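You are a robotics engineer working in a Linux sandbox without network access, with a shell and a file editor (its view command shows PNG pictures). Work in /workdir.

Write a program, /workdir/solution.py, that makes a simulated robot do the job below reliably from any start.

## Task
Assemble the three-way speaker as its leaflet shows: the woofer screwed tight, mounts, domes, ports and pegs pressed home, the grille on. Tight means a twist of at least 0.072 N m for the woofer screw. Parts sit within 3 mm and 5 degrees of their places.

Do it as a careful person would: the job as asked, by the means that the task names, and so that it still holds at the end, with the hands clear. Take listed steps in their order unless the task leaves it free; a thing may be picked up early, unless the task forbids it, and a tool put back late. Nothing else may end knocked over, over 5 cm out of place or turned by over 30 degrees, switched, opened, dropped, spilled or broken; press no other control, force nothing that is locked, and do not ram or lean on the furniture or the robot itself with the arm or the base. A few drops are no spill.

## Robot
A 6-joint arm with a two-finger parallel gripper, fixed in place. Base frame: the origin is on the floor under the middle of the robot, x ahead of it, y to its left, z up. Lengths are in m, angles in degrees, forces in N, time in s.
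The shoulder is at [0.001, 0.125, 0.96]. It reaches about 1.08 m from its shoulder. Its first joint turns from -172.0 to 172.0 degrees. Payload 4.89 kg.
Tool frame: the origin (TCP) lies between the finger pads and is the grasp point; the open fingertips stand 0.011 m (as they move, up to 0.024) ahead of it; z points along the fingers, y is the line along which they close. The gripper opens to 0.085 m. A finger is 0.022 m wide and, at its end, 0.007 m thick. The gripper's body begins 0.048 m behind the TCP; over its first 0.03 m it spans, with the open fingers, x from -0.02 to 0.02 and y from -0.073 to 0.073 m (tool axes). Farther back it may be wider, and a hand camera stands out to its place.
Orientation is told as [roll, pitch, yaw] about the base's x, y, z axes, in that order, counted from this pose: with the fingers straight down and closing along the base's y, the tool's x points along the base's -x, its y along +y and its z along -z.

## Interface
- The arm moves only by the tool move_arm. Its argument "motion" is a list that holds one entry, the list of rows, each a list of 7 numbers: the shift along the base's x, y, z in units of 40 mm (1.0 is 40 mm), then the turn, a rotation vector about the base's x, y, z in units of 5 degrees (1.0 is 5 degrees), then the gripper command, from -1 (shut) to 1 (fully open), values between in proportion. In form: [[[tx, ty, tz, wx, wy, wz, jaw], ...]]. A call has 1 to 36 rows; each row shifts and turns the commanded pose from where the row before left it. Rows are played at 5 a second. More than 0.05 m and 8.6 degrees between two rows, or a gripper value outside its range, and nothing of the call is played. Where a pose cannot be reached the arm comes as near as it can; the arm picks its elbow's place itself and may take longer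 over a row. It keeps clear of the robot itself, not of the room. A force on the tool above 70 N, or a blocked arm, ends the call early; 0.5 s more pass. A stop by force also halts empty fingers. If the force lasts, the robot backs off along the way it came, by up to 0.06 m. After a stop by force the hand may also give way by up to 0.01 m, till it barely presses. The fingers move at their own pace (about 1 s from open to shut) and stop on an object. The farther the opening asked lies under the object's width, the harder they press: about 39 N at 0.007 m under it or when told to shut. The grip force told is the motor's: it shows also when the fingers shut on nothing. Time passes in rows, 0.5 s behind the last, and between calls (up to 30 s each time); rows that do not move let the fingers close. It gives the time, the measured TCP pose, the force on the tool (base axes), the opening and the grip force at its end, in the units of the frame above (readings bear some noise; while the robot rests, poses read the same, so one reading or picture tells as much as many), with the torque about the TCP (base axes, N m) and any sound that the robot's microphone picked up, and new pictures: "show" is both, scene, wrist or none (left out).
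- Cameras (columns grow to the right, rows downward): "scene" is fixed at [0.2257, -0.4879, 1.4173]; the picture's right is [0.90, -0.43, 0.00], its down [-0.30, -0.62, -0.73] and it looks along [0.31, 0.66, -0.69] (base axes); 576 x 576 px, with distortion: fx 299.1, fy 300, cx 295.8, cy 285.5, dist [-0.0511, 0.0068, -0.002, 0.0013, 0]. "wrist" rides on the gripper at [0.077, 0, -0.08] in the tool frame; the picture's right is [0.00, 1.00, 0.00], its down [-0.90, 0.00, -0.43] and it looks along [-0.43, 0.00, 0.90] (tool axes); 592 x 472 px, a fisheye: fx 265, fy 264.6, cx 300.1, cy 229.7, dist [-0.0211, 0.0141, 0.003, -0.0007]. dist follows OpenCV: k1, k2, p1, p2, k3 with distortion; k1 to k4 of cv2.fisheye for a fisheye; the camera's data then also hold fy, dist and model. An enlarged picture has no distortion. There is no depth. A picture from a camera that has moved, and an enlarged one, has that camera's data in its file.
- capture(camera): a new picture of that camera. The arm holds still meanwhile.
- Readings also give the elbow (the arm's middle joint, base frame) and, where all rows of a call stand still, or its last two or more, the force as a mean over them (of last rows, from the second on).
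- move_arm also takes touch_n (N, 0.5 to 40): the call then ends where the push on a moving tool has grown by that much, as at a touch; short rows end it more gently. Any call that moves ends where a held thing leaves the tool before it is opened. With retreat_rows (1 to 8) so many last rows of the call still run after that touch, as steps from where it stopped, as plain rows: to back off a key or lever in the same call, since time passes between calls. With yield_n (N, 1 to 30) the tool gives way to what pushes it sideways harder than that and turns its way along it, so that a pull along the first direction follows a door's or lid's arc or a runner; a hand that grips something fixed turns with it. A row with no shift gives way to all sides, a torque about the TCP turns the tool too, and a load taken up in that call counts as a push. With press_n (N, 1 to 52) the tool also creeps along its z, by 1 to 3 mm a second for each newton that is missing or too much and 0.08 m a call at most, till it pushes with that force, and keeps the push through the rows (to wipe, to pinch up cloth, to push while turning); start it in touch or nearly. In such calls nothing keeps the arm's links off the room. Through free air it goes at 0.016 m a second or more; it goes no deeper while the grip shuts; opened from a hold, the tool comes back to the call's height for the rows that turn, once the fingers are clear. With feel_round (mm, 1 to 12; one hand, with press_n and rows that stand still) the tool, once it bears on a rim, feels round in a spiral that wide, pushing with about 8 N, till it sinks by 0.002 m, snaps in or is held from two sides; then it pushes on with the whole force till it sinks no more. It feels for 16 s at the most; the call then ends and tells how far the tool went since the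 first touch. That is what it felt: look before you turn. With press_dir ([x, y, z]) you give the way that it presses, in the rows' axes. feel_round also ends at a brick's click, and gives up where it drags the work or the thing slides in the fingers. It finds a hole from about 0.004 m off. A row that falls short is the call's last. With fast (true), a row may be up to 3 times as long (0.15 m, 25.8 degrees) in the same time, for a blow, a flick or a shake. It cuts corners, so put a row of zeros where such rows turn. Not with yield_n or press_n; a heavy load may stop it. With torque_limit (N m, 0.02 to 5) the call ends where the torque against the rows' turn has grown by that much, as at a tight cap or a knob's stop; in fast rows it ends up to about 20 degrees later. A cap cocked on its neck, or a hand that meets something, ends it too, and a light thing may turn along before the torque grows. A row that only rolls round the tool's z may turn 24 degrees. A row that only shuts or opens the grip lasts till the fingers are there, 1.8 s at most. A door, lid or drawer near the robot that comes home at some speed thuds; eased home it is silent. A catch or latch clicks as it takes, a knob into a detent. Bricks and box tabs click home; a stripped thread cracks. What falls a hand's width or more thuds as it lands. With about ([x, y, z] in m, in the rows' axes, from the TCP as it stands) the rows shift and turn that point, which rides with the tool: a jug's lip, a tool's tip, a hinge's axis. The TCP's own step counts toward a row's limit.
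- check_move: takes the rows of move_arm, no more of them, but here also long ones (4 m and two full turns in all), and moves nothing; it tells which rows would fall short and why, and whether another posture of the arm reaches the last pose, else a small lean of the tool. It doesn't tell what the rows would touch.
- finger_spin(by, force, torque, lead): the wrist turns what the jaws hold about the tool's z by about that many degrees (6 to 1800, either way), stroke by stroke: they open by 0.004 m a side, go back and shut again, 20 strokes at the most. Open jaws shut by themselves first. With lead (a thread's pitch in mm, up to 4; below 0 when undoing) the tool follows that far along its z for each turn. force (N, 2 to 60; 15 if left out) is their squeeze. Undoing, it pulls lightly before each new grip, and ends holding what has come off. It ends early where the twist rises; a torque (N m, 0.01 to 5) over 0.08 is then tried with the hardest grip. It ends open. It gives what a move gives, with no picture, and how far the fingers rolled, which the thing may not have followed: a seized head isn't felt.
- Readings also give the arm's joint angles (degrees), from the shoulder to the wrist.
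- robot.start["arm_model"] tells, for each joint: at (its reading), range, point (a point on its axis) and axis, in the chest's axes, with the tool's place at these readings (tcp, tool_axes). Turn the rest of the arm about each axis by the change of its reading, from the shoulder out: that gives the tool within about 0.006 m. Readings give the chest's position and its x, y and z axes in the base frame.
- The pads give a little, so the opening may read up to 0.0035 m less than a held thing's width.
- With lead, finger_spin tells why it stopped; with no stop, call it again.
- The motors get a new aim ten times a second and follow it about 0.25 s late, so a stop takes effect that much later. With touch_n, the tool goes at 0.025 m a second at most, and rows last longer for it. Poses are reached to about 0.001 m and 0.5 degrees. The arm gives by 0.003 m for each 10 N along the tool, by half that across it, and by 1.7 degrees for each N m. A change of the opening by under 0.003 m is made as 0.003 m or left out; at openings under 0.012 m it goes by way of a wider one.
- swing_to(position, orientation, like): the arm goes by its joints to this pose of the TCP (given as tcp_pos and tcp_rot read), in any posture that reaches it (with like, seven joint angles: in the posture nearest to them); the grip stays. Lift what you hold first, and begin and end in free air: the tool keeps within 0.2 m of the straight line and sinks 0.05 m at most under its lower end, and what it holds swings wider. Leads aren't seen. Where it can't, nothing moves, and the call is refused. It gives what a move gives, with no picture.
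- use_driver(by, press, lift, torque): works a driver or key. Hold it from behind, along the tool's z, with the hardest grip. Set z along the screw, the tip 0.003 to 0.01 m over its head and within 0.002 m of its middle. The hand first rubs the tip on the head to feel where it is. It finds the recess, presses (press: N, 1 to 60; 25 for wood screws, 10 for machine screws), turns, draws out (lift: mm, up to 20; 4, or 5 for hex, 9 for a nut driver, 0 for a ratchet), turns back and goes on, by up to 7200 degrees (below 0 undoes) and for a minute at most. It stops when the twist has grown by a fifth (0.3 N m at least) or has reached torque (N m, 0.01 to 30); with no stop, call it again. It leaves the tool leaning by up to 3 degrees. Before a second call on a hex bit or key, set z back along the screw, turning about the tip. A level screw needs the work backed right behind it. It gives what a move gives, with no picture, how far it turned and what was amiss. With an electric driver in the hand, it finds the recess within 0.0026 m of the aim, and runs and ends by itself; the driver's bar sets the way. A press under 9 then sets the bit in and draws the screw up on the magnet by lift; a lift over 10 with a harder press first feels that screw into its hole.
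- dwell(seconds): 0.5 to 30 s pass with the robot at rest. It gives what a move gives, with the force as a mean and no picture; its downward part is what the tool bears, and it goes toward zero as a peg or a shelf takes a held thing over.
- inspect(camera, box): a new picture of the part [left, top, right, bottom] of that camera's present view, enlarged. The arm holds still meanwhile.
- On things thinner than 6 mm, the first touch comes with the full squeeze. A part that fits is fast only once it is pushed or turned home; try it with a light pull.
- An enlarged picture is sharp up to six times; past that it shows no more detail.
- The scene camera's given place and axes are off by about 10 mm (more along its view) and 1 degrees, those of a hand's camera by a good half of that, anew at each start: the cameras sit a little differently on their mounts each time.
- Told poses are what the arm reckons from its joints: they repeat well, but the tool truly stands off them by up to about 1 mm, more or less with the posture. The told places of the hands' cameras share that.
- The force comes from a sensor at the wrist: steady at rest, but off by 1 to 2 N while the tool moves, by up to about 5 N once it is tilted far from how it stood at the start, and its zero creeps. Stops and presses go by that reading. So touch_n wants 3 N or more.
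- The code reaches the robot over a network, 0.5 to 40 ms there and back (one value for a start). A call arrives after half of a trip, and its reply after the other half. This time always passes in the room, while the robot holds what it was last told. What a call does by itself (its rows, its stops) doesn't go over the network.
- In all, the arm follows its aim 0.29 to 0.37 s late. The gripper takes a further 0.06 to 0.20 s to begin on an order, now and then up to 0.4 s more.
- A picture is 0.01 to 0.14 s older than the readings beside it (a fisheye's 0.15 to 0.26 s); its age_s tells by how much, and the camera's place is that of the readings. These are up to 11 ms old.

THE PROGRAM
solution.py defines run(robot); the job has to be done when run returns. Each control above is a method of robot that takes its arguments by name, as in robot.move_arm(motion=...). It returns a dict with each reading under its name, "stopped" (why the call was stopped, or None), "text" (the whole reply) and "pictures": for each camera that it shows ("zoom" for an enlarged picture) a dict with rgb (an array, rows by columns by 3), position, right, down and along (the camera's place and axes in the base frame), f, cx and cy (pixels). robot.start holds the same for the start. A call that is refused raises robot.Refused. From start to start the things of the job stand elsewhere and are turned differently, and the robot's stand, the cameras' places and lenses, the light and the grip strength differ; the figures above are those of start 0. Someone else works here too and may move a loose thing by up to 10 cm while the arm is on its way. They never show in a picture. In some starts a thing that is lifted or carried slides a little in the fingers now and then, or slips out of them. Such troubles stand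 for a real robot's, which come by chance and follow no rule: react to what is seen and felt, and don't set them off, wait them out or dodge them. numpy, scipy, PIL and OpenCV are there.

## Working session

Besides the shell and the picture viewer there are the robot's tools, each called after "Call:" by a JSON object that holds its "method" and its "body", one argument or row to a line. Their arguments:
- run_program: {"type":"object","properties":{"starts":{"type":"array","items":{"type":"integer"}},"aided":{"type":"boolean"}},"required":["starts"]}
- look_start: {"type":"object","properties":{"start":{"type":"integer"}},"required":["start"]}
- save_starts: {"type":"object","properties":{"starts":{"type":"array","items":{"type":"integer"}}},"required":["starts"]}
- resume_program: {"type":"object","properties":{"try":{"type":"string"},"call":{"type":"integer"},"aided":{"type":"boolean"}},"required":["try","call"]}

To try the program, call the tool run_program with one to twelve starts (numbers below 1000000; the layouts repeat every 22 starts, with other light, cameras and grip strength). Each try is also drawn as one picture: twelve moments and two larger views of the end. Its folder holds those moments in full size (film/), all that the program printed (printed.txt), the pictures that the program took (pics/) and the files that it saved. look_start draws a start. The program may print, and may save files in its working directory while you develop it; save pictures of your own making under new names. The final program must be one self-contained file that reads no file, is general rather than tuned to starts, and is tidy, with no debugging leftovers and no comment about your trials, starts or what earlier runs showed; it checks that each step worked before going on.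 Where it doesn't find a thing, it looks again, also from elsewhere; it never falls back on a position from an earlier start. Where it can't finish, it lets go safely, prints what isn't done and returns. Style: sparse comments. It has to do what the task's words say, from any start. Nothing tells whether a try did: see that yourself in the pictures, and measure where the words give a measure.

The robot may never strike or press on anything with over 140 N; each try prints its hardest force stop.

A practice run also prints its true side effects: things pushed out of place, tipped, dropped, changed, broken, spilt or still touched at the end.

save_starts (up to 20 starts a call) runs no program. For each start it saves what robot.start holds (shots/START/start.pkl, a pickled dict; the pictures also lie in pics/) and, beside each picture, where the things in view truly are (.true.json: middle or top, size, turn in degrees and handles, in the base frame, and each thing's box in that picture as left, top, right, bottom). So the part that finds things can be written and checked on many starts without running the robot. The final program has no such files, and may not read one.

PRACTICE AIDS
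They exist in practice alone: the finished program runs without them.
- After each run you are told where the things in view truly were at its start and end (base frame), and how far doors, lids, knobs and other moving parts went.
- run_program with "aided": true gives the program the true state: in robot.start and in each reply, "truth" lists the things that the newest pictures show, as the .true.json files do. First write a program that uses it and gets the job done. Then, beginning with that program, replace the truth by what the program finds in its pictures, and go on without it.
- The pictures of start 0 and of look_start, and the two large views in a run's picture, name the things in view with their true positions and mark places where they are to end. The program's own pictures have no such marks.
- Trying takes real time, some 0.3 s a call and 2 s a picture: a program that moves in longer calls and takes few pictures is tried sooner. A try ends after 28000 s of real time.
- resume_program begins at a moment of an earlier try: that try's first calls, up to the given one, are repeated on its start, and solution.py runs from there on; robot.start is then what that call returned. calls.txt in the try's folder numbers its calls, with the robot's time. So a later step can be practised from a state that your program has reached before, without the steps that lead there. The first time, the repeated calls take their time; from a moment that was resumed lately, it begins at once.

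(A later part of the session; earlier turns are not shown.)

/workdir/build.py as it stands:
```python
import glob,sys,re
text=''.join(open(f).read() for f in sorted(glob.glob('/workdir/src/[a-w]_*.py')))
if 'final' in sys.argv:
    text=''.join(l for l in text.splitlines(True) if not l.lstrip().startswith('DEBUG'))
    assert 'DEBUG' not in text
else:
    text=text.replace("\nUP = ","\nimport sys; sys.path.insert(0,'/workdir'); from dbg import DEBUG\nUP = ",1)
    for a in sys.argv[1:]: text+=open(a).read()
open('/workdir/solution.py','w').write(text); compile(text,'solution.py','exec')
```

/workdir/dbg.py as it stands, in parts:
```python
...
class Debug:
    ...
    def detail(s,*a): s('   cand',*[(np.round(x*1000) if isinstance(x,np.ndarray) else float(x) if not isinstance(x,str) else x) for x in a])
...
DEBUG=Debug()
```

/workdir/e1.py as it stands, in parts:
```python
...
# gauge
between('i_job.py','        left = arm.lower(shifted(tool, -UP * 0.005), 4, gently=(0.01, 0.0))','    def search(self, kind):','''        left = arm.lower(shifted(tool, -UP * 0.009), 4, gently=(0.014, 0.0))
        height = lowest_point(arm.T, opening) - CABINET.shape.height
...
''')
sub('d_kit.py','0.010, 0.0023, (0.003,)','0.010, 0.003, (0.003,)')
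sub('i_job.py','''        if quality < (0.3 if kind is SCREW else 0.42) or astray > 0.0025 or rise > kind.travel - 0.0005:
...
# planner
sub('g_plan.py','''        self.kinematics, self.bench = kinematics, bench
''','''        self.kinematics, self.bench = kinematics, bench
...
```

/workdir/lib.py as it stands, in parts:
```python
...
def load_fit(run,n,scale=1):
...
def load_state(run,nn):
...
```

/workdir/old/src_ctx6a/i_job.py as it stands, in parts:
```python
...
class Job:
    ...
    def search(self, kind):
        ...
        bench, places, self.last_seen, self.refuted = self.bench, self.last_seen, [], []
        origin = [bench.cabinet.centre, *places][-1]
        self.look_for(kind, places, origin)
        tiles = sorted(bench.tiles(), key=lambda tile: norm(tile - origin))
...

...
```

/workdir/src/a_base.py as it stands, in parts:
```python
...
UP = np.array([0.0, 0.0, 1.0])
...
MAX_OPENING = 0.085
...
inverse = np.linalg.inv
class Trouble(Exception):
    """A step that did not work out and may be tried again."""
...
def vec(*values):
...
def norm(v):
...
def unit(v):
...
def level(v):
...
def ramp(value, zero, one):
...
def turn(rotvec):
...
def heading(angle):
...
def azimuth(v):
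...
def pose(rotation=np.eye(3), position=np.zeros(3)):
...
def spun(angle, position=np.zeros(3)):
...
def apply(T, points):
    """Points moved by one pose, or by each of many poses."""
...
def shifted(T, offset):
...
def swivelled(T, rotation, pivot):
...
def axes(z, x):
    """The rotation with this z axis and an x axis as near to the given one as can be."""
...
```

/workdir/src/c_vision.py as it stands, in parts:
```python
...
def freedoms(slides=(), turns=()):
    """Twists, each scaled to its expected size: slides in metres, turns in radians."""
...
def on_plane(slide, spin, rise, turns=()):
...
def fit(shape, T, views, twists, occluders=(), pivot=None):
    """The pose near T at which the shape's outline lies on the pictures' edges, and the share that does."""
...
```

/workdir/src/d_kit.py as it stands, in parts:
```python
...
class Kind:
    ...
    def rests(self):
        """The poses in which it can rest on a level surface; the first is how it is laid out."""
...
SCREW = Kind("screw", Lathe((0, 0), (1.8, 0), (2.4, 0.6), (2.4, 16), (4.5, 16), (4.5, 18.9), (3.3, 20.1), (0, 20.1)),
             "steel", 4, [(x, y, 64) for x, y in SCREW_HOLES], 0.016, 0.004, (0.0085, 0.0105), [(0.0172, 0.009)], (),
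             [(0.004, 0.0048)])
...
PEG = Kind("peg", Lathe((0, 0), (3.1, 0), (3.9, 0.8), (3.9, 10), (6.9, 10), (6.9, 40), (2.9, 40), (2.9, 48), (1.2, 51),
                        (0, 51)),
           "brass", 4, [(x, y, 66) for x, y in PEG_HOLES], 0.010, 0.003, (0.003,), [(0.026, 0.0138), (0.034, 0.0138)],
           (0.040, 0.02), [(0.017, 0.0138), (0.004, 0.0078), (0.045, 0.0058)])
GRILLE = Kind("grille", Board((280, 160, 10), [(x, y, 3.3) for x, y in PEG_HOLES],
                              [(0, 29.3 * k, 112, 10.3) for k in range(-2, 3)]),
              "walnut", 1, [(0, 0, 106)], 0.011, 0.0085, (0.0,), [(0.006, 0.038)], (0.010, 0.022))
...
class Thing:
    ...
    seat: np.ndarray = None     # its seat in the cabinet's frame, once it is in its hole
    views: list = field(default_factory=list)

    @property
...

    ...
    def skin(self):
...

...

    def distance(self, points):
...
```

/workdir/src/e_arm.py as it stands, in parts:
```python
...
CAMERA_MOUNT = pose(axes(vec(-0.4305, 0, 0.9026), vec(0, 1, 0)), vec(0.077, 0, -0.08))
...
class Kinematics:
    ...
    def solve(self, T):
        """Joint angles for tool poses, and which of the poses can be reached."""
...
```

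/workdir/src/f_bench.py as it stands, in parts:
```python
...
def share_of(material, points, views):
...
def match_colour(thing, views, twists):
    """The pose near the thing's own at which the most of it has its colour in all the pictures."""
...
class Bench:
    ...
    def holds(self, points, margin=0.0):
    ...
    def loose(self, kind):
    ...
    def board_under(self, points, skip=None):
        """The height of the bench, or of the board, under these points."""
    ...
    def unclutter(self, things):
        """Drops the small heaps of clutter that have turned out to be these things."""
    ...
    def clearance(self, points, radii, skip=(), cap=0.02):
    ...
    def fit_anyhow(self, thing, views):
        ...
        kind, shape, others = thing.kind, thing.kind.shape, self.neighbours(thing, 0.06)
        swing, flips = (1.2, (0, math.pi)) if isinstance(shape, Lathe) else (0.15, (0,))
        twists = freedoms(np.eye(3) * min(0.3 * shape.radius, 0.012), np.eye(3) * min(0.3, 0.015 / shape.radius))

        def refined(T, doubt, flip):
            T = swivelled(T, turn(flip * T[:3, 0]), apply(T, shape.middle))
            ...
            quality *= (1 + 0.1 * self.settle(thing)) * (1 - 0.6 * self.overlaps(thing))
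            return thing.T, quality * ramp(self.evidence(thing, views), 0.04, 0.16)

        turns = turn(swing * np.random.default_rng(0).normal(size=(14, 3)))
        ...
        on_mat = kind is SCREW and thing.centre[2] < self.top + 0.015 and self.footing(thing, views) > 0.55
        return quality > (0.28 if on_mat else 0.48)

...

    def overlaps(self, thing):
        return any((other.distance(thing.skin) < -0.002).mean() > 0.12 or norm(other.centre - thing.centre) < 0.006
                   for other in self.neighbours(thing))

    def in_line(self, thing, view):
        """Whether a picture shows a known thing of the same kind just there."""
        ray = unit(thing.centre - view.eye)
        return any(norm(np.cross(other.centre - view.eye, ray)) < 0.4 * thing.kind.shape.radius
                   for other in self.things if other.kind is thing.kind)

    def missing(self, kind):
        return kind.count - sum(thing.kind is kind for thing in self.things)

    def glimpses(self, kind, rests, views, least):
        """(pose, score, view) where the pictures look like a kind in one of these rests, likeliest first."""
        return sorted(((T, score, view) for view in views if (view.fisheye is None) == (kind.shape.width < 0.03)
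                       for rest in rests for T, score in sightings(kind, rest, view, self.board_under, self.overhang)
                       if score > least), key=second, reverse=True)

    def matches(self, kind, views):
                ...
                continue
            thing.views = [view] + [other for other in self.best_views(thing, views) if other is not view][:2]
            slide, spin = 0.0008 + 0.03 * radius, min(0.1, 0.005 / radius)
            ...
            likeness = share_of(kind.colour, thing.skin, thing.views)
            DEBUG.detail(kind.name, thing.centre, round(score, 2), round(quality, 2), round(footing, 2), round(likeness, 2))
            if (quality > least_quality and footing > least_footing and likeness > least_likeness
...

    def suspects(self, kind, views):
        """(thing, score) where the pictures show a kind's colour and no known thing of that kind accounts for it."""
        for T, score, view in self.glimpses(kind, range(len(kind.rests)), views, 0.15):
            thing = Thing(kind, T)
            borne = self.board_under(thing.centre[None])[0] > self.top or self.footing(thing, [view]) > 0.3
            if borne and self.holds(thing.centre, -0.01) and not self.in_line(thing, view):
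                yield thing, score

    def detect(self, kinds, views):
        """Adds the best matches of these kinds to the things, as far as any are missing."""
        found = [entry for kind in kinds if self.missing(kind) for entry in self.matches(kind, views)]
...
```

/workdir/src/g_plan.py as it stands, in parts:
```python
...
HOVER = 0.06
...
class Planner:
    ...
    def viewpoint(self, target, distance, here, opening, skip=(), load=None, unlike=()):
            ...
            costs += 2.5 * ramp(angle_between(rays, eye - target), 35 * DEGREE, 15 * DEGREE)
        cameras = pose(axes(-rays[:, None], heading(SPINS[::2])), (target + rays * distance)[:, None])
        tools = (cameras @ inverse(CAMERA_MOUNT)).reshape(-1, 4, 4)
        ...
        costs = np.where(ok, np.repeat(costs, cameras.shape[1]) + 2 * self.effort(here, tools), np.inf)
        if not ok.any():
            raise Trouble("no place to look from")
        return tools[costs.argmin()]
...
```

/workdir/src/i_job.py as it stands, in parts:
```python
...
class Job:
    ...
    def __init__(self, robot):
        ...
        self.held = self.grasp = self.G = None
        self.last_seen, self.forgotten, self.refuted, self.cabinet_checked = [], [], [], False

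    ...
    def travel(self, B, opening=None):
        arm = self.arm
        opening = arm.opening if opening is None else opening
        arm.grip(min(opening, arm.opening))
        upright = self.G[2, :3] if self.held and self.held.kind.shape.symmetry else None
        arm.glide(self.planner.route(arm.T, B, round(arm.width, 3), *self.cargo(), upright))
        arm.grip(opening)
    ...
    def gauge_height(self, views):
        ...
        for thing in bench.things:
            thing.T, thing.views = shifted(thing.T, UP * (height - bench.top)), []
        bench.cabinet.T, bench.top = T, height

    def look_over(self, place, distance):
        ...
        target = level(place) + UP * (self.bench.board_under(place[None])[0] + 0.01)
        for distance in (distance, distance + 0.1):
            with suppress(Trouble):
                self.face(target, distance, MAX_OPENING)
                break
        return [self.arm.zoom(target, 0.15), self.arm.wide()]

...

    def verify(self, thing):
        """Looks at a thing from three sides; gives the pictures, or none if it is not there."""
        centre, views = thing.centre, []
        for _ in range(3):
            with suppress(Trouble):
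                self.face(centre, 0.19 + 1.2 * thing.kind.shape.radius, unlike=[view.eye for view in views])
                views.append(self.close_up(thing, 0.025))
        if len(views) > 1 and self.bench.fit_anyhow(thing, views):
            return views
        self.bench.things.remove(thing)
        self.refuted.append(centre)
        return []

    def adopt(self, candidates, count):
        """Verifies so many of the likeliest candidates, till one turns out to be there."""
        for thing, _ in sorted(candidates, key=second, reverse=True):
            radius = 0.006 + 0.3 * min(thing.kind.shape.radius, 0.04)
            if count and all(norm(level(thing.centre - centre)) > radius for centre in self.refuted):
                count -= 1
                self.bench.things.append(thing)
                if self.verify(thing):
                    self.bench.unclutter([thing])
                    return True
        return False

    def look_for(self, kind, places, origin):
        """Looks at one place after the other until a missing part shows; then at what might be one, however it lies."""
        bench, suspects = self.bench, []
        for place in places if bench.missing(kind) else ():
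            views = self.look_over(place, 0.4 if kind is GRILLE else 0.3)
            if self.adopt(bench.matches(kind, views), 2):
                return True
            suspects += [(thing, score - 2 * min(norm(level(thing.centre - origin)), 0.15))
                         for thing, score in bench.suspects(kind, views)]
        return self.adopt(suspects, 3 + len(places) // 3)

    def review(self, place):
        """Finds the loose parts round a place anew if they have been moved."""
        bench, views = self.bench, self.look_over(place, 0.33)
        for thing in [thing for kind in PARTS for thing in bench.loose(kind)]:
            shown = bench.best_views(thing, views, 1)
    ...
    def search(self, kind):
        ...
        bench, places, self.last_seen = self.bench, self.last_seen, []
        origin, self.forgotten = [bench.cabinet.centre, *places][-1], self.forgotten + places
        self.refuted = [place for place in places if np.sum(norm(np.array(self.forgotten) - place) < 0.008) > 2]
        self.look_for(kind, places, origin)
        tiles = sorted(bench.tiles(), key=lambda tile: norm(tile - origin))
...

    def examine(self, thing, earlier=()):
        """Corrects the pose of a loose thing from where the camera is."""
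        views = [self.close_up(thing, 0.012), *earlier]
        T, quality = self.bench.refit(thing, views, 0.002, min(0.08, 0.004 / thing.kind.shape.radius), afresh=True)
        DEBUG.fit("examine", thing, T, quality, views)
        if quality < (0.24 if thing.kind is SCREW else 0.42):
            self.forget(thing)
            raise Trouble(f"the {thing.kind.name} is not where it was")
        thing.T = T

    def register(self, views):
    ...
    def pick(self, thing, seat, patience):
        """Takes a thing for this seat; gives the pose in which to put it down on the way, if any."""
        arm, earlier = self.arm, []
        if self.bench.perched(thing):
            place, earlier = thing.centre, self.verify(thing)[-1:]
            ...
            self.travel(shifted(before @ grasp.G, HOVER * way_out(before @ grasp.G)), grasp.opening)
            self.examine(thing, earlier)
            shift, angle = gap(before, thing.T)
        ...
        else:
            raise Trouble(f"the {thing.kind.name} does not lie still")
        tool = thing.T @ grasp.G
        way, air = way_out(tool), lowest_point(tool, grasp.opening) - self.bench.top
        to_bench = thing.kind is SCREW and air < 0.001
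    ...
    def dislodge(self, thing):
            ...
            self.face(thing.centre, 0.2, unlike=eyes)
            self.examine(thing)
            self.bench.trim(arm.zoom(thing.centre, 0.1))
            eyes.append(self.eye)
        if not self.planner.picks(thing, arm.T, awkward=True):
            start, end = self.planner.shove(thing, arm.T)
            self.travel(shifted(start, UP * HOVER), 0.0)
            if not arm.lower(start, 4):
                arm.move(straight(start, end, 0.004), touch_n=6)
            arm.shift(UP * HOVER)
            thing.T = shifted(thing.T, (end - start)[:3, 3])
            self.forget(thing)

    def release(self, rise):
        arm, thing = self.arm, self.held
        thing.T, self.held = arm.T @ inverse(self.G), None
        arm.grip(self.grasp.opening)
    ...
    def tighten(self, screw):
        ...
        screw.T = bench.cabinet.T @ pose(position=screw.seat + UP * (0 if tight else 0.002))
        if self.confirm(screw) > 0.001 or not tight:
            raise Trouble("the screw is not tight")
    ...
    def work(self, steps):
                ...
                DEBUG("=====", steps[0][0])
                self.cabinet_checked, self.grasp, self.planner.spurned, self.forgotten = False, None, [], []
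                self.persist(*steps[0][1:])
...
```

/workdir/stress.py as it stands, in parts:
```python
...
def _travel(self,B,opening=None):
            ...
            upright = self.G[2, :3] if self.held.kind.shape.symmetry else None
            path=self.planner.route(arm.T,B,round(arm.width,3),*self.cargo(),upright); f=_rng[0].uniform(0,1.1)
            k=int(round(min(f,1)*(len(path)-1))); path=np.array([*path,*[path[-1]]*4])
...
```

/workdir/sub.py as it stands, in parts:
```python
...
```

View /workdir/v/a.png

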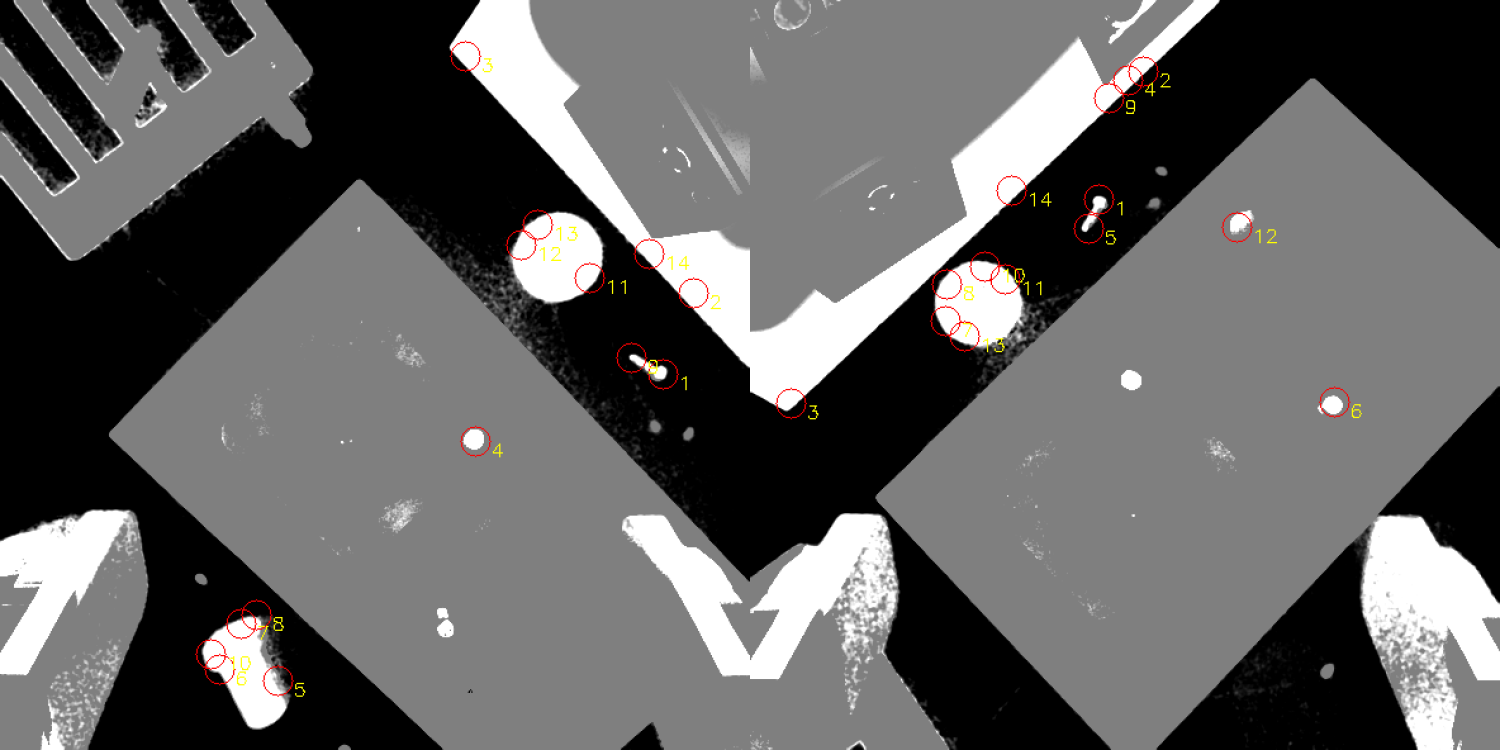

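```bash
cd /workdir && python3 - <<'E'
from sub import *
# viewpoints at several distances
between('g_plan.py','''        cameras = pose(axes(-rays[:, None], heading(SPINS[::2])), (target + rays * distance)[:, None])''','''        if not ok.any():
            raise Trouble("no place to look from")''','''        farther = vec(0, 0.05, 0.12)[:, None, None]
        cameras = pose(axes(-rays[:, None], heading(SPINS[::2])), (target + rays * (distance + farther))[:, :, None])
        tools = (cameras @ inverse(CAMERA_MOUNT)).reshape(-1, 4, 4)
        joints, ok = self.kinematics.solve(tools)
        ok[ok] = np.minimum(*self.gaps(tools[ok], joints[ok], opening, skip, load, cap=0.03)) > 0.02
        costs = np.broadcast_to(costs[:, None] + 15 * farther, cameras.shape[:3]).ravel()
        costs = np.where(ok, costs + 2 * self.effort(here, tools), np.inf)
''')
sub('i_job.py','''        for distance in (distance, distance + 0.1):
            with suppress(Trouble):
                self.face(target, distance, MAX_OPENING)
                break
''','''        with suppress(Trouble):
            self.face(target, distance, MAX_OPENING)
''')
between('i_job.py','''    def verify(self, thing):''','''    def review(self, place):''','''    def verify(self, thing):
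        """Looks at a thing from three sides, and tells whether it is there."""
        centre, views = thing.centre, []
        for _ in range(3):
            with suppress(Trouble):
                self.face(centre, 0.19 + 1.2 * thing.kind.shape.radius, unlike=[view.eye for view in views])
                views.append(self.close_up(thing, 0.025))
        thing.views = views[-2:]
        return len(views) > 1 and self.bench.fit_anyhow(thing, views)

    def adopt(self, candidates, count, least=-math.inf):
        """Verifies so many of the likeliest candidates till one is there; places tried before count for less."""
        def near(thing, places):
            reach = 0.008 + 0.4 * min(thing.kind.shape.radius, 0.04)
            return sum(norm(level(thing.centre - place)) < reach for place in places)

        first = len(self.tried)
        for thing, score in sorted(((thing, score - 0.4 * near(thing, self.tried)) for thing, score in candidates),
                                   key=second, reverse=True):
            if score > least and len(self.tried) < first + count and not near(thing, self.tried[first:]):
                self.tried.append(thing.centre)
                self.bench.things.append(thing)
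                if self.verify(thing):
                    self.bench.unclutter([thing])
                    return True
                self.bench.things.remove(thing)
        return False

    def look_for(self, kind, places, origin):
        """Looks at one place after the other until a missing part shows; then at what might be one, however it lies."""
        bench, suspects = self.bench, []
        for place in places if bench.missing(kind) else ():
            views = self.look_over(place, 0.4 if kind is GRILLE else 0.3)
            if self.adopt(bench.matches(kind, views), 2, 0.4):
                return True
            suspects += [(thing, score - min(norm(level(thing.centre - origin)), 0.25))
                         for thing, score in bench.suspects(kind, views)]
        return self.adopt(suspects, 3 + len(places) // 3)

''')
sub('i_job.py','''        origin, self.forgotten = [bench.cabinet.centre, *places][-1], self.forgotten + places
        self.refuted = [place for place in places if np.sum(norm(np.array(self.forgotten) - place) < 0.008) > 2]
''','''        origin = [bench.cabinet.centre, *places][-1]
''')
sub('i_job.py','self.last_seen, self.forgotten, self.refuted, self.cabinet_checked = [], [], [], False','self.last_seen, self.tried, self.cabinet_checked = [], [], False')
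sub('i_job.py','self.planner.spurned, self.forgotten = ','self.planner.spurned, self.tried = ')
sub('i_job.py','''    def examine(self, thing, earlier=()):
        """Corrects the pose of a loose thing from where the camera is."""
        views = [self.close_up(thing, 0.012), *earlier]
''','''    def examine(self, thing):
        """Corrects the pose of a loose thing from where the camera is, and from the last pictures of it."""
        views = [self.close_up(thing, 0.012), *thing.views]
''')
sub('i_job.py','''            raise Trouble(f"the {thing.kind.name} is not where it was")
        thing.T = T
''','''            raise Trouble(f"the {thing.kind.name} is not where it was")
        thing.T, thing.views = T, views[:2]
''')
between('i_job.py','''        arm, earlier = self.arm, []
        if self.bench.perched''','''        for _ in range(3):
            plan, direct''','''        arm = self.arm
        if self.bench.perched(thing) and not thing.views and not self.verify(thing):
            self.forget(thing)
            raise Trouble(f"the {thing.kind.name} is not where it was")
''')
sub('i_job.py','self.examine(thing, earlier)','self.examine(thing)')
sub('i_job.py','''            raise Trouble(f"the {thing.kind.name} does not lie still")
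        tool = thing.T @ grasp.G
''','''            self.forget(thing)
            raise Trouble(f"the {thing.kind.name} does not lie still")
        tool, thing.views = thing.T @ grasp.G, []
''')
sub('i_job.py','''            thing.T, thing.views = shifted(thing.T, UP * (height - bench.top)), []
''','''            thing.T = shifted(thing.T, UP * (height - bench.top))
''')
sub('i_job.py','if self.confirm(screw) > 0.001 or not tight','if self.confirm(screw) > 0.0018 or not tight')
between('f_bench.py','''            thing.views = [view] + [other''','''            DEBUG.detail(kind.name''','''            shown = [view] + [other for other in self.best_views(thing, views) if other is not view][:2]
            slide, spin = 0.0008 + 0.03 * radius, min(0.1, 0.005 / radius)
            thing.T, quality = self.refit(thing, shown, slide, spin)
            if thing.lying and quality > 0.12 and share_of(kind.colour, thing.skin, shown) > 0.2:
                thing.T, quality = self.refit(thing, shown, slide, spin, afresh=True)
            footing, remote = self.footing(thing, shown), max(norm(thing.centre - self.cabinet.centre) - 0.5, 0)
            likeness = share_of(kind.colour, thing.skin, shown)
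''')
between('f_bench.py','''    def overlaps(self, thing):''','''    def missing(self, kind):''','''    def overlaps(self, thing):
        return any((other.distance(thing.skin) < (0.0003 if other.kind is thing.kind else -0.002)).mean() > 0.12
                   or norm(other.centre - thing.centre) < 0.006 for other in self.neighbours(thing))

    def in_line(self, thing, view):
        """Whether a picture shows a known thing of the same kind just there."""
        ray = unit(thing.centre - view.eye)
        return any(norm(np.cross(other.centre - view.eye, ray)) < 0.4 * thing.kind.shape.radius
                   for other in self.things if other.kind is thing.kind)

    def explained(self, thing, view):
        """Whether the line of sight to a thing meets a known turned part that could be taken for it."""
        line = thing.centre + unit(view.eye - thing.centre) * np.arange(-0.06, 0.06, 0.002)[:, None]
        return any(other.distance(line).min() < 0.003 for other in self.neighbours(thing, 0.06)
                   if isinstance(other.kind.shape, Lathe) and (other.kind is PEG) == (thing.kind is PEG)
                   and (other.seat is None or other.kind is thing.kind))

''')
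between('f_bench.py','''    def suspects(self, kind, views):''','''    def detect(self, kinds, views):''','''    def suspects(self, kind, views):
        """(thing, score) where the pictures show a kind's colour and no known thing accounts for it."""
        for T, score, view in self.glimpses(kind, range(len(kind.rests)), views, 0.15):
            thing = Thing(kind, T)
            on_board = self.board_under(thing.centre[None])[0] > self.top
            if ((on_board or self.footing(thing, [view]) > 0.3) and self.holds(thing.centre, -0.01)
                    and not self.in_line(thing, view) and not self.explained(thing, view)):
                yield thing, score * (1.8 if on_board and kind is SCREW else 1)

''')
sub('f_bench.py','''            return thing.T, quality * ramp(self.evidence(thing, views), 0.04, 0.16)
''','''            height, air = thing.skin[:, 2].min() - self.top, self.clearance(thing.skin, 0.0, [thing])
            quality *= ramp(height, -0.004, -0.0015) * ramp(min(height, air), 0.009, 0.004)
            return thing.T, quality * ramp(self.evidence(thing, views), 0.04, 0.16)
''')
sub('d_kit.py','''    views: list = field(default_factory=list)
''','''    views: list = ()            # the last pictures of it, as long as it has not been touched
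''')
E
grep -n "\.views" src/*.py; python3 build.py; export OMP_NUM_THREADS=1; python3 t74.py | head -20; cat >> lib.py <<'E'
def clutter_from(b,run,nn):
    s,_,_=load_state(run,nn); b.frame,b.depth,b.filled,b.field,b.base=s.frame,s.depth,s.filled,s.field,s.base
E
cat > t75.py <<'E'
from lib import *
Q=[]
DEBUG.fit=lambda what,thing,T,q,views,*more,**k: Q.append(q)
for a in sys.argv[1:]:
    run,nn,ns=a.split(':')
    for n in map(int,ns.split(',')):
        d,b,t,views=load_fit('runs/'+run,n); clutter_from(b,run,int(nn)); T0=t.T
        t0=time.time(); ok=b.fit_anyhow(t,views)
        print(run,n,t.kind.name,'was',round(d['q'],2),np.round(T0[:3,2],2),'now',ok,round(Q[-1],2),np.round(t.T[:3,2],2),np.round(apply(inverse(b.cabinet.T),t.centre)*1000,1),round(time.time()-t0),'s',flush=True)
E
python3 t75.py 043_start101:18:20,24,31,19,27 043_start41:19:16,25,27 > o1 2>&1 & python3 t75.py 043_start103:9:76,90,93,112,123,136 043_start27:11:70 043_start37:9:87 043_start50:9:79,88 > o2 2>&1; wait; cat o1 o2
```

```text
src/i_job.py:150:        thing.views = views[-2:]
src/i_job.py:208:        views = [self.close_up(thing, 0.012), *thing.views]
src/i_job.py:214:        thing.T, thing.views = T, views[:2]
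src/i_job.py:321:        if self.bench.perched(thing) and not thing.views and not self.verify(thing):
src/i_job.py:340:        tool, thing.views = thing.T @ grasp.G, []
0.56 [ 35. -36.  86.] -1.0
0.51 [ 22. 171.  10.] -1.0
0.5 [-256.   75.   20.] -1.0
0.5 [-152.  169.    4.] 0.1
0.49 [-285.   -2.   14.] 0.1
0.48 [-282.   49.   20.] -1.0
0.48 [-305.   26.   20.] 1.0
0.46 [-230.  104.   14.] 0.1
0.45 [-226.  -46.   14.] 0.1
0.45 [-259.  -30.   20.] 1.0
0.45 [-273.  -12.   14.] 0.1
0.41 [-242.   36.   20.] -1.0
0.4 [-244.  -48.   14.] 0.1
0.4 [49. 78. 80.] 0.1

0.69 [ 32. -33.  86.] -1.0
0.66 [59. 53. 86.] 1.0
0.61 [-215.   19.   14.] 0.1
0.53 [115. 167.  10.] 1.0
0.52 [-156.  164.   10.] 1.0
043_start101 20 screw was 0.48 [-0.09  0.   -1.  ] now False 0.29 [ 0.03 -0.01  1.  ] [-24.3  37.2  79.4] 9 s
043_start101 24 screw was 0.45 [-0.09 -0.36  0.93] now False 0.0 [-0.02 -0.41  0.91] [ 38.9 130.8  -1.9] 7 s
043_start101 31 screw was 0.58 [-0.13 -0.03 -0.99] now False 0.0 [-0.12  0.01 -0.99] [ 36.5 132.4  -3.7] 7 s
043_start101 19 screw was 0.28 [-0.46  0.08 -0.89] now False 0.18 [ 0.48 -0.11  0.87] [81.5 80.2  9.7] 5 s
043_start101 27 screw was 0.31 [ 0.2  -0.07 -0.98] now False 0.34 [-0.63  0.76  0.15] [-51.7 172.9  20.1] 8 s
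043_start41 16 screw was 0.46 [ 0.17 -0.98  0.14] now True 0.46 [ 0.17 -0.98  0.14] [ 169.7 -111.9    3.7] 8 s
043_start41 25 screw was 0.46 [ 0.68 -0.72  0.14] now True 0.46 [ 0.68 -0.72  0.14] [ 52.2 127.    3.7] 8 s
043_start41 27 screw was 0.51 [-0.72  0.68  0.14] now True 0.51 [-0.72  0.68  0.14] [ 73.6 104.1   3.7] 7 s
043_start103 76 tweeter dome was 0.77 [0. 0. 1.] now True 0.77 [0. 0. 1.] [100.1  -0.2  79.7] 13 s
043_start103 90 peg was 0.81 [ 0.93  0.36 -0.  ] now True 0.82 [0.93 0.36 0.  ] [-197.8   18.9   17.1] 8 s
043_start103 93 peg was 0.75 [-0.63 -0.32  0.71] now True 0.77 [-0.63 -0.32  0.71] [120.7  51.2  93.7] 9 s
043_start103 112 peg was 0.79 [ 0.57  0.79 -0.23] now True 0.8 [ 0.57  0.79 -0.23] [-350.4  143.7    8.9] 8 s
043_start103 123 peg was 0.68 [ 0.83 -0.55  0.01] now True 0.69 [ 0.83 -0.55  0.  ] [-300.2   27.6    6.9] 8 s
043_start103 136 grille was 0.85 [-0.22 -0.19  0.96] now True 0.85 [-0.22 -0.2   0.96] [-97.3  29.1 109.6] 9 s
043_start27 70 tweeter mount was 0.58 [ 0.53 -0.83  0.17] now True 0.59 [ 0.53 -0.83  0.17] [316.7  -4.8  20.1] 11 s
043_start37 87 port was 0.78 [-0.21  0.78  0.6 ] now True 0.78 [-0.21  0.78  0.6 ] [ 55.  -41.7  91.5] 12 s
043_start50 79 tweeter dome was 0.41 [ 0.14 -0.    0.99] now False 0.41 [ 0.14 -0.    0.99] [652.4 -73.5  20.2] 12 s
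043_start50 88 tweeter dome was 0.43 [ 0.61 -0.3  -0.74] now False 0.0 [ 0.61 -0.28 -0.75] [668.5 -57.6  -0. ] 11 s
```

```bash
cd /workdir && export OMP_NUM_THREADS=1 && python3 - <<'E'
from sub import *
between('f_bench.py','''    def suspects(self, kind, views):''','''    def detect(self, kinds, views):''','''    def suspects(self, kind, views):
        """(thing, score) where the pictures show a kind's colour and no known thing accounts for it."""
        for T, score, view in self.glimpses(kind, range(len(kind.rests)), views, 0.15):
            thing = Thing(kind, T)
            rise = self.board_under(thing.centre[None])[0] - self.top
            if ((rise > 0 or self.footing(thing, [view]) > 0.3) and self.holds(thing.centre, -0.01)
                    and not self.in_line(thing, view) and not self.explained(thing, view)):
                yield thing, score * (1.8 if kind is SCREW and rise > 0.05 else 1)

''')
between('f_bench.py','''            height, air = thing.skin''','''        fits = [refined(T, 0.6''','''            height, air = thing.skin[:, 2].min() - self.top, self.clearance(thing.skin, 0.0, [thing])
            quality *= 0.4 + 0.6 * ramp(height, -0.004, -0.0015) * ramp(min(height, air), 0.009, 0.004)
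            return thing.T, quality * ramp(self.evidence(thing, views), 0.04, 0.16)

        spot = level(thing.centre) + UP * self.board_under(thing.centre[None], thing)[0]
        turns = turn(swing * np.random.default_rng(0).normal(size=(14, 3)))
        starts = [thing.T] + [match_colour(Thing(kind, T), views, freedoms(np.eye(3) * 0.01, np.eye(3) * swing / 4))
                              for T in swivelled(thing.T, turns, thing.centre)]
        starts += [match_colour(Thing(kind, T), views, on_plane(0.01, 0.6, 1e-6)) for rest in kind.rests
                   for T in spun(SPINS[:12:6], spot) @ shifted(rest, -level(apply(rest, shape.middle)))]
        starts += [spun(azimuth(thing.T[:3, 0]), thing.centre - shape.middle - UP * depth)
                   for depth in np.linspace(0, kind.travel, 4)]
''')
E
python3 t75.py 043_start101:18:20,24,31,19,27 043_start41:19:16,25 > o1 2>&1 & python3 t75.py 043_start103:9:76,93,136,138 043_start27:11:70 043_start50:9:79,88 > o2 2>&1; wait; cat o1 o2;  python3 t74.py | head -22
```

```text
043_start101 20 screw was 0.48 [-0.09  0.   -1.  ] now False 0.29 [ 0.03 -0.01  1.  ] [-24.3  37.2  79.4] 10 s
043_start101 24 screw was 0.45 [-0.09 -0.36  0.93] now True 0.56 [-0.42 -0.32  0.85] [ 30.2 174.5  12.9] 7 s
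043_start101 31 screw was 0.58 [-0.13 -0.03 -0.99] now True 0.56 [-0.15 -0.02 -0.99] [ 37.  133.8   8.9] 9 s
043_start101 19 screw was 0.28 [-0.46  0.08 -0.89] now False 0.18 [ 0.48 -0.11  0.87] [81.5 80.2  9.7] 6 s
043_start101 27 screw was 0.31 [ 0.2  -0.07 -0.98] now False 0.34 [-0.63  0.76  0.15] [-51.7 172.9  20.1] 9 s
043_start41 16 screw was 0.46 [ 0.17 -0.98  0.14] now True 0.46 [ 0.17 -0.98  0.14] [ 169.7 -111.9    3.7] 10 s
043_start41 25 screw was 0.46 [ 0.68 -0.72  0.14] now True 0.46 [ 0.68 -0.72  0.14] [ 52.2 127.    3.7] 10 s
043_start103 76 tweeter dome was 0.77 [0. 0. 1.] now True 0.77 [0. 0. 1.] [100.1  -0.2  79.7] 15 s
043_start103 93 peg was 0.75 [-0.63 -0.32  0.71] now True 0.77 [-0.63 -0.32  0.71] [120.7  51.2  93.7] 11 s
043_start103 136 grille was 0.85 [-0.22 -0.19  0.96] now True 0.85 [-0.22 -0.2   0.96] [-97.3  29.1 109.6] 10 s
043_start103 138 grille was 0.22 [ 0.2  -0.16  0.97] now True 0.87 [-0.24 -0.2   0.95] [-97.4  21.1 107.7] 7 s
043_start27 70 tweeter mount was 0.58 [ 0.53 -0.83  0.17] now True 0.59 [ 0.53 -0.83  0.17] [316.7  -4.8  20.1] 14 s
043_start50 79 tweeter dome was 0.41 [ 0.14 -0.    0.99] now False 0.41 [ 0.14 -0.    0.99] [652.4 -73.5  20.2] 14 s
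043_start50 88 tweeter dome was 0.43 [ 0.61 -0.3  -0.74] now False 0.39 [ 0.55 -0.18 -0.81] [654.4 -73.7  22.9] 12 s
0.56 [ 35. -36.  86.] -1.0
0.51 [ 22. 171.  10.] -1.0
0.5 [-152.  169.    4.] 0.1
0.4 [49. 78. 80.] 0.1
0.39 [113. -21.  86.] 1.0
0.38 [124. -25.  86.] -1.0
0.37 [ -9. 170.   4.] 0.1
0.37 [-23. 170.   4.] 0.1
0.36 [-133.  -68.   86.] 1.0
0.35 [107.   5.  80.] 0.1
0.35 [117.  -5.  80.] 0.1
0.35 [-64. 169.   4.] 0.1
0.35 [-51. 169.   4.] 0.1
0.35 [-115.  168.    4.] 0.1

0.69 [ 32. -33.  86.] -1.0
0.66 [59. 53. 86.] 1.0
0.53 [115. 167.  10.] 1.0
0.52 [-156.  164.   10.] 1.0
0.5 [107. 172.   4.] 0.1
0.44 [68. 54. 80.] 0.1
0.41 [126.  73.  86.] 1.0
```

```bash
cd /workdir && export OMP_NUM_THREADS=1 && cat > t76.py <<'E'
from lib import *
for n in (24,31):
    d,b,t,views=load_fit('runs/043_start101',n); clutter_from(b,'043_start101',18)
    print([(x.kind.name,np.round(x.centre*1000),x.seat is not None) for x in b.things if x.kind is SCREW])
    for x in b.loose(SCREW):
        if x is not t and norm(x.centre-t.centre)<.03: b.things.remove(x); print('known removed')
    r=SCREW.rests[0]; t.T=spun(0,vec(.786,.458,.72))@shifted(r,-level(apply(r,SCREW.shape.middle)))
    best=[]
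    for yaw in SPINS[::2]:
        t.T=spun(yaw,vec(.786,.458,b.top))@shifted(r,-level(apply(r,SCREW.shape.middle)))
        T,q=b.refit(t,views,.002,.1,afresh=True); best.append((T,q))
    t.T,q=max(best,key=second); print(q,t.centre,b.evidence(t,views),[np.round(v.eye,3) for v in views])
    Q=[]; DEBUG.fit=lambda what,thing,T,q,views,*more,**k: Q.append(q)
    ok=b.fit_anyhow(t,views); print(ok,Q,np.round(t.T[:3,2],2),t.centre)
E
python3 t76.py
```

```text
[('screw', array([786., 456., 723.]), False), ('screw', array([680., 434., 798.]), True), ('screw', array([785., 250., 723.]), False), ('screw', array([792., 455., 718.]), False)]
known removed
0.6074450084602369 [0.7868 0.4554 0.7229] 0.5064924 [array([0.662, 0.446, 0.897]), array([0.662, 0.446, 0.897]), array([0.662, 0.446, 0.897])]
True [np.float64(0.6830795262267344)] [ 0.86 -0.49  0.14] [0.7873 0.4555 0.7229]
[('screw', array([680., 434., 798.]), True), ('screw', array([785., 250., 723.]), False), ('screw', array([791., 459., 716.]), False)]
0.46632124352331605 [0.7854 0.461  0.7229] 0.4379085 [array([0.816, 0.463, 0.936]), array([0.816, 0.463, 0.936]), array([0.817, 0.463, 0.937])]
True [np.float64(0.5129533678756477)] [ 0.91 -0.4   0.14] [0.7854 0.461  0.7229]
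```

```bash
cd /workdir && export OMP_NUM_THREADS=1 && python3 - <<'E'
from sub import *
between('f_bench.py','''        def refined(T, doubt, flip):''','''        turns = turn(swing''','''        spot = level(thing.centre) + UP * self.board_under(thing.centre[None], thing)[0]

        def refined(T, doubt, flip):
            T = swivelled(T, turn(flip * T[:3, 0]), apply(T, shape.middle))
            thing.T, quality = fit(shape, T, views, doubt * twists, others)
            quality *= 1 + self.settle(thing) * (0.3 if kind is SCREW and thing.lying else 0.1)
            height, air = thing.skin[:, 2].min() - self.top, self.clearance(thing.skin, 0.0, [thing])
            borne = ramp(height, -0.004, -0.0015) * ramp(min(height, air), 0.009, 0.004)
            near = ramp(norm(level(thing.centre - spot)) - shape.radius, 0.025, 0.012)
            quality *= 0.4 + 0.6 * borne * near * (not self.overlaps(thing))
            return thing.T, quality * ramp(self.evidence(thing, views), 0.04, 0.16)

''')
sub('f_bench.py','''Lathe) else (0.15, (0,))
        twists = freedoms(np.eye(3) * min(0.3 * shape.radius, 0.012), np.eye(3) * min(0.3, 0.015 / shape.radius))

''','''Lathe) else (0.15, (0,))
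        twists = freedoms(np.eye(3) * min(0.3 * shape.radius, 0.012), np.eye(3) * min(0.3, 0.015 / shape.radius))
''')
sub('f_bench.py','(0.28 if on_mat else 0.48)','(0.33 if on_mat else 0.5)')
between('i_job.py','''        if not self.planner.picks(thing, arm.T, awkward=True):''','''    def release(self''','''        if not self.planner.picks(thing, arm.T, awkward=True):
            try:
                start, end = self.planner.shove(thing, arm.T)
                self.travel(shifted(start, UP * HOVER), 0.0)
                if not arm.lower(start, 4):
                    arm.move(straight(start, end, 0.004), touch_n=6)
                arm.shift(UP * HOVER)
                thing.T = shifted(thing.T, (end - start)[:3, 3])
            finally:
                self.forget(thing)

''')
E
sed -n '/def fit_anyhow/,/def stands_in/p' src/f_bench.py
python3 t75.py 043_start101:18:20,24,31,19,27 043_start41:19:16,25 > o1 2>&1 & python3 t75.py 043_start103:9:76,93,138 043_start27:11:70 043_start50:9:88 > o2 2>&1; wait; cat o1 o2
```

```text
    def fit_anyhow(self, thing, views):
        """Finds how a thing lies, whichever way that is, in pictures from several sides; tells whether it is there."""
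        kind, shape, others = thing.kind, thing.kind.shape, self.neighbours(thing, 0.06)
        swing, flips = (1.2, (0, math.pi)) if isinstance(shape, Lathe) else (0.15, (0,))
        twists = freedoms(np.eye(3) * min(0.3 * shape.radius, 0.012), np.eye(3) * min(0.3, 0.015 / shape.radius))
        spot = level(thing.centre) + UP * self.board_under(thing.centre[None], thing)[0]

        def refined(T, doubt, flip):
            T = swivelled(T, turn(flip * T[:3, 0]), apply(T, shape.middle))
            thing.T, quality = fit(shape, T, views, doubt * twists, others)
            quality *= 1 + self.settle(thing) * (0.3 if kind is SCREW and thing.lying else 0.1)
            height, air = thing.skin[:, 2].min() - self.top, self.clearance(thing.skin, 0.0, [thing])
            borne = ramp(height, -0.004, -0.0015) * ramp(min(height, air), 0.009, 0.004)
            near = ramp(norm(level(thing.centre - spot)) - shape.radius, 0.025, 0.012)
            quality *= 0.4 + 0.6 * borne * near * (not self.overlaps(thing))
            return thing.T, quality * ramp(self.evidence(thing, views), 0.04, 0.16)

        turns = turn(swing * np.random.default_rng(0).normal(size=(14, 3)))
        starts = [thing.T] + [match_colour(Thing(kind, T), views, freedoms(np.eye(3) * 0.01, np.eye(3) * swing / 4))
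                              for T in swivelled(thing.T, turns, thing.centre)]
        starts += [match_colour(Thing(kind, T), views, on_plane(0.01, 0.6, 1e-6)) for rest in kind.rests
                   for T in spun(SPINS[:12:6], spot) @ shifted(rest, -level(apply(rest, shape.middle)))]
        starts += [spun(azimuth(thing.T[:3, 0]), thing.centre - shape.middle - UP * depth)
                   for depth in np.linspace(0, kind.travel, 4)]
        fits = [refined(T, 0.6, flip) for T, flip in product(starts, flips)]
        for doubt in (1, 0.5, 0.2):
            fits += [refined(T, doubt, flip) for (T, _), flip in product(sorted(fits, key=second)[-5:], flips)]
        thing.T, quality = max(fits, key=second)
        DEBUG.fit("anyhow", thing, thing.T, quality, views, "axis", thing.T[:3, 2], "at", apply(inverse(self.cabinet.T), thing.centre) * 1000, "evidence", self.evidence(thing, views), "mat", self.footing(thing, views))
        on_mat = kind is SCREW and thing.centre[2] < self.top + 0.015 and self.footing(thing, views) > 0.55
        return quality > (0.33 if on_mat else 0.5)

    def stands_in(self, thing, seat):
043_start101 20 screw was 0.48 [-0.09  0.   -1.  ] now False 0.29 [ 0.03 -0.01  1.  ] [-24.3  37.2  79.4] 9 s
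043_start101 24 screw was 0.45 [-0.09 -0.36  0.93] now False 0.43 [ 0.66 -0.74  0.14] [ 42.9 111.1   3.7] 7 s
043_start101 31 screw was 0.58 [-0.13 -0.03 -0.99] now True 0.61 [ 0.91 -0.4   0.14] [ 30.6 130.5   3.7] 8 s
043_start101 19 screw was 0.28 [-0.46  0.08 -0.89] now False 0.12 [0.11 0.14 0.98] [81.5 79.   8.9] 5 s
043_start101 27 screw was 0.31 [ 0.2  -0.07 -0.98] now False 0.34 [-0.63  0.76  0.15] [-51.7 172.9  20.1] 8 s
043_start41 16 screw was 0.46 [ 0.17 -0.98  0.14] now True 0.54 [ 0.17 -0.98  0.14] [ 169.7 -111.9    3.7] 8 s
043_start41 25 screw was 0.46 [ 0.68 -0.72  0.14] now True 0.54 [ 0.68 -0.72  0.14] [ 52.2 127.    3.7] 10 s
043_start103 76 tweeter dome was 0.77 [0. 0. 1.] now True 0.77 [0. 0. 1.] [100.1  -0.2  79.7] 13 s
043_start103 93 peg was 0.75 [-0.63 -0.32  0.71] now True 0.77 [-0.63 -0.32  0.71] [120.7  51.2  93.7] 9 s
043_start103 138 grille was 0.22 [ 0.2  -0.16  0.97] now True 0.87 [-0.24 -0.2   0.95] [-97.4  21.1 107.7] 6 s
043_start27 70 tweeter mount was 0.58 [ 0.53 -0.83  0.17] now True 0.59 [ 0.53 -0.83  0.17] [316.7  -4.8  20.1] 11 s
043_start50 88 tweeter dome was 0.43 [ 0.61 -0.3  -0.74] now False 0.39 [ 0.55 -0.18 -0.81] [654.4 -73.7  22.9] 12 s
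```

```bash
cd /workdir && sed -i 's/f=_rng\[0\].uniform(0,1.1)/f=_rng[0].uniform(0,0.85)/' stress.py && python3 build.py stress.py && cp -r src old/src_ctx6b
```

```text
(no output)
```

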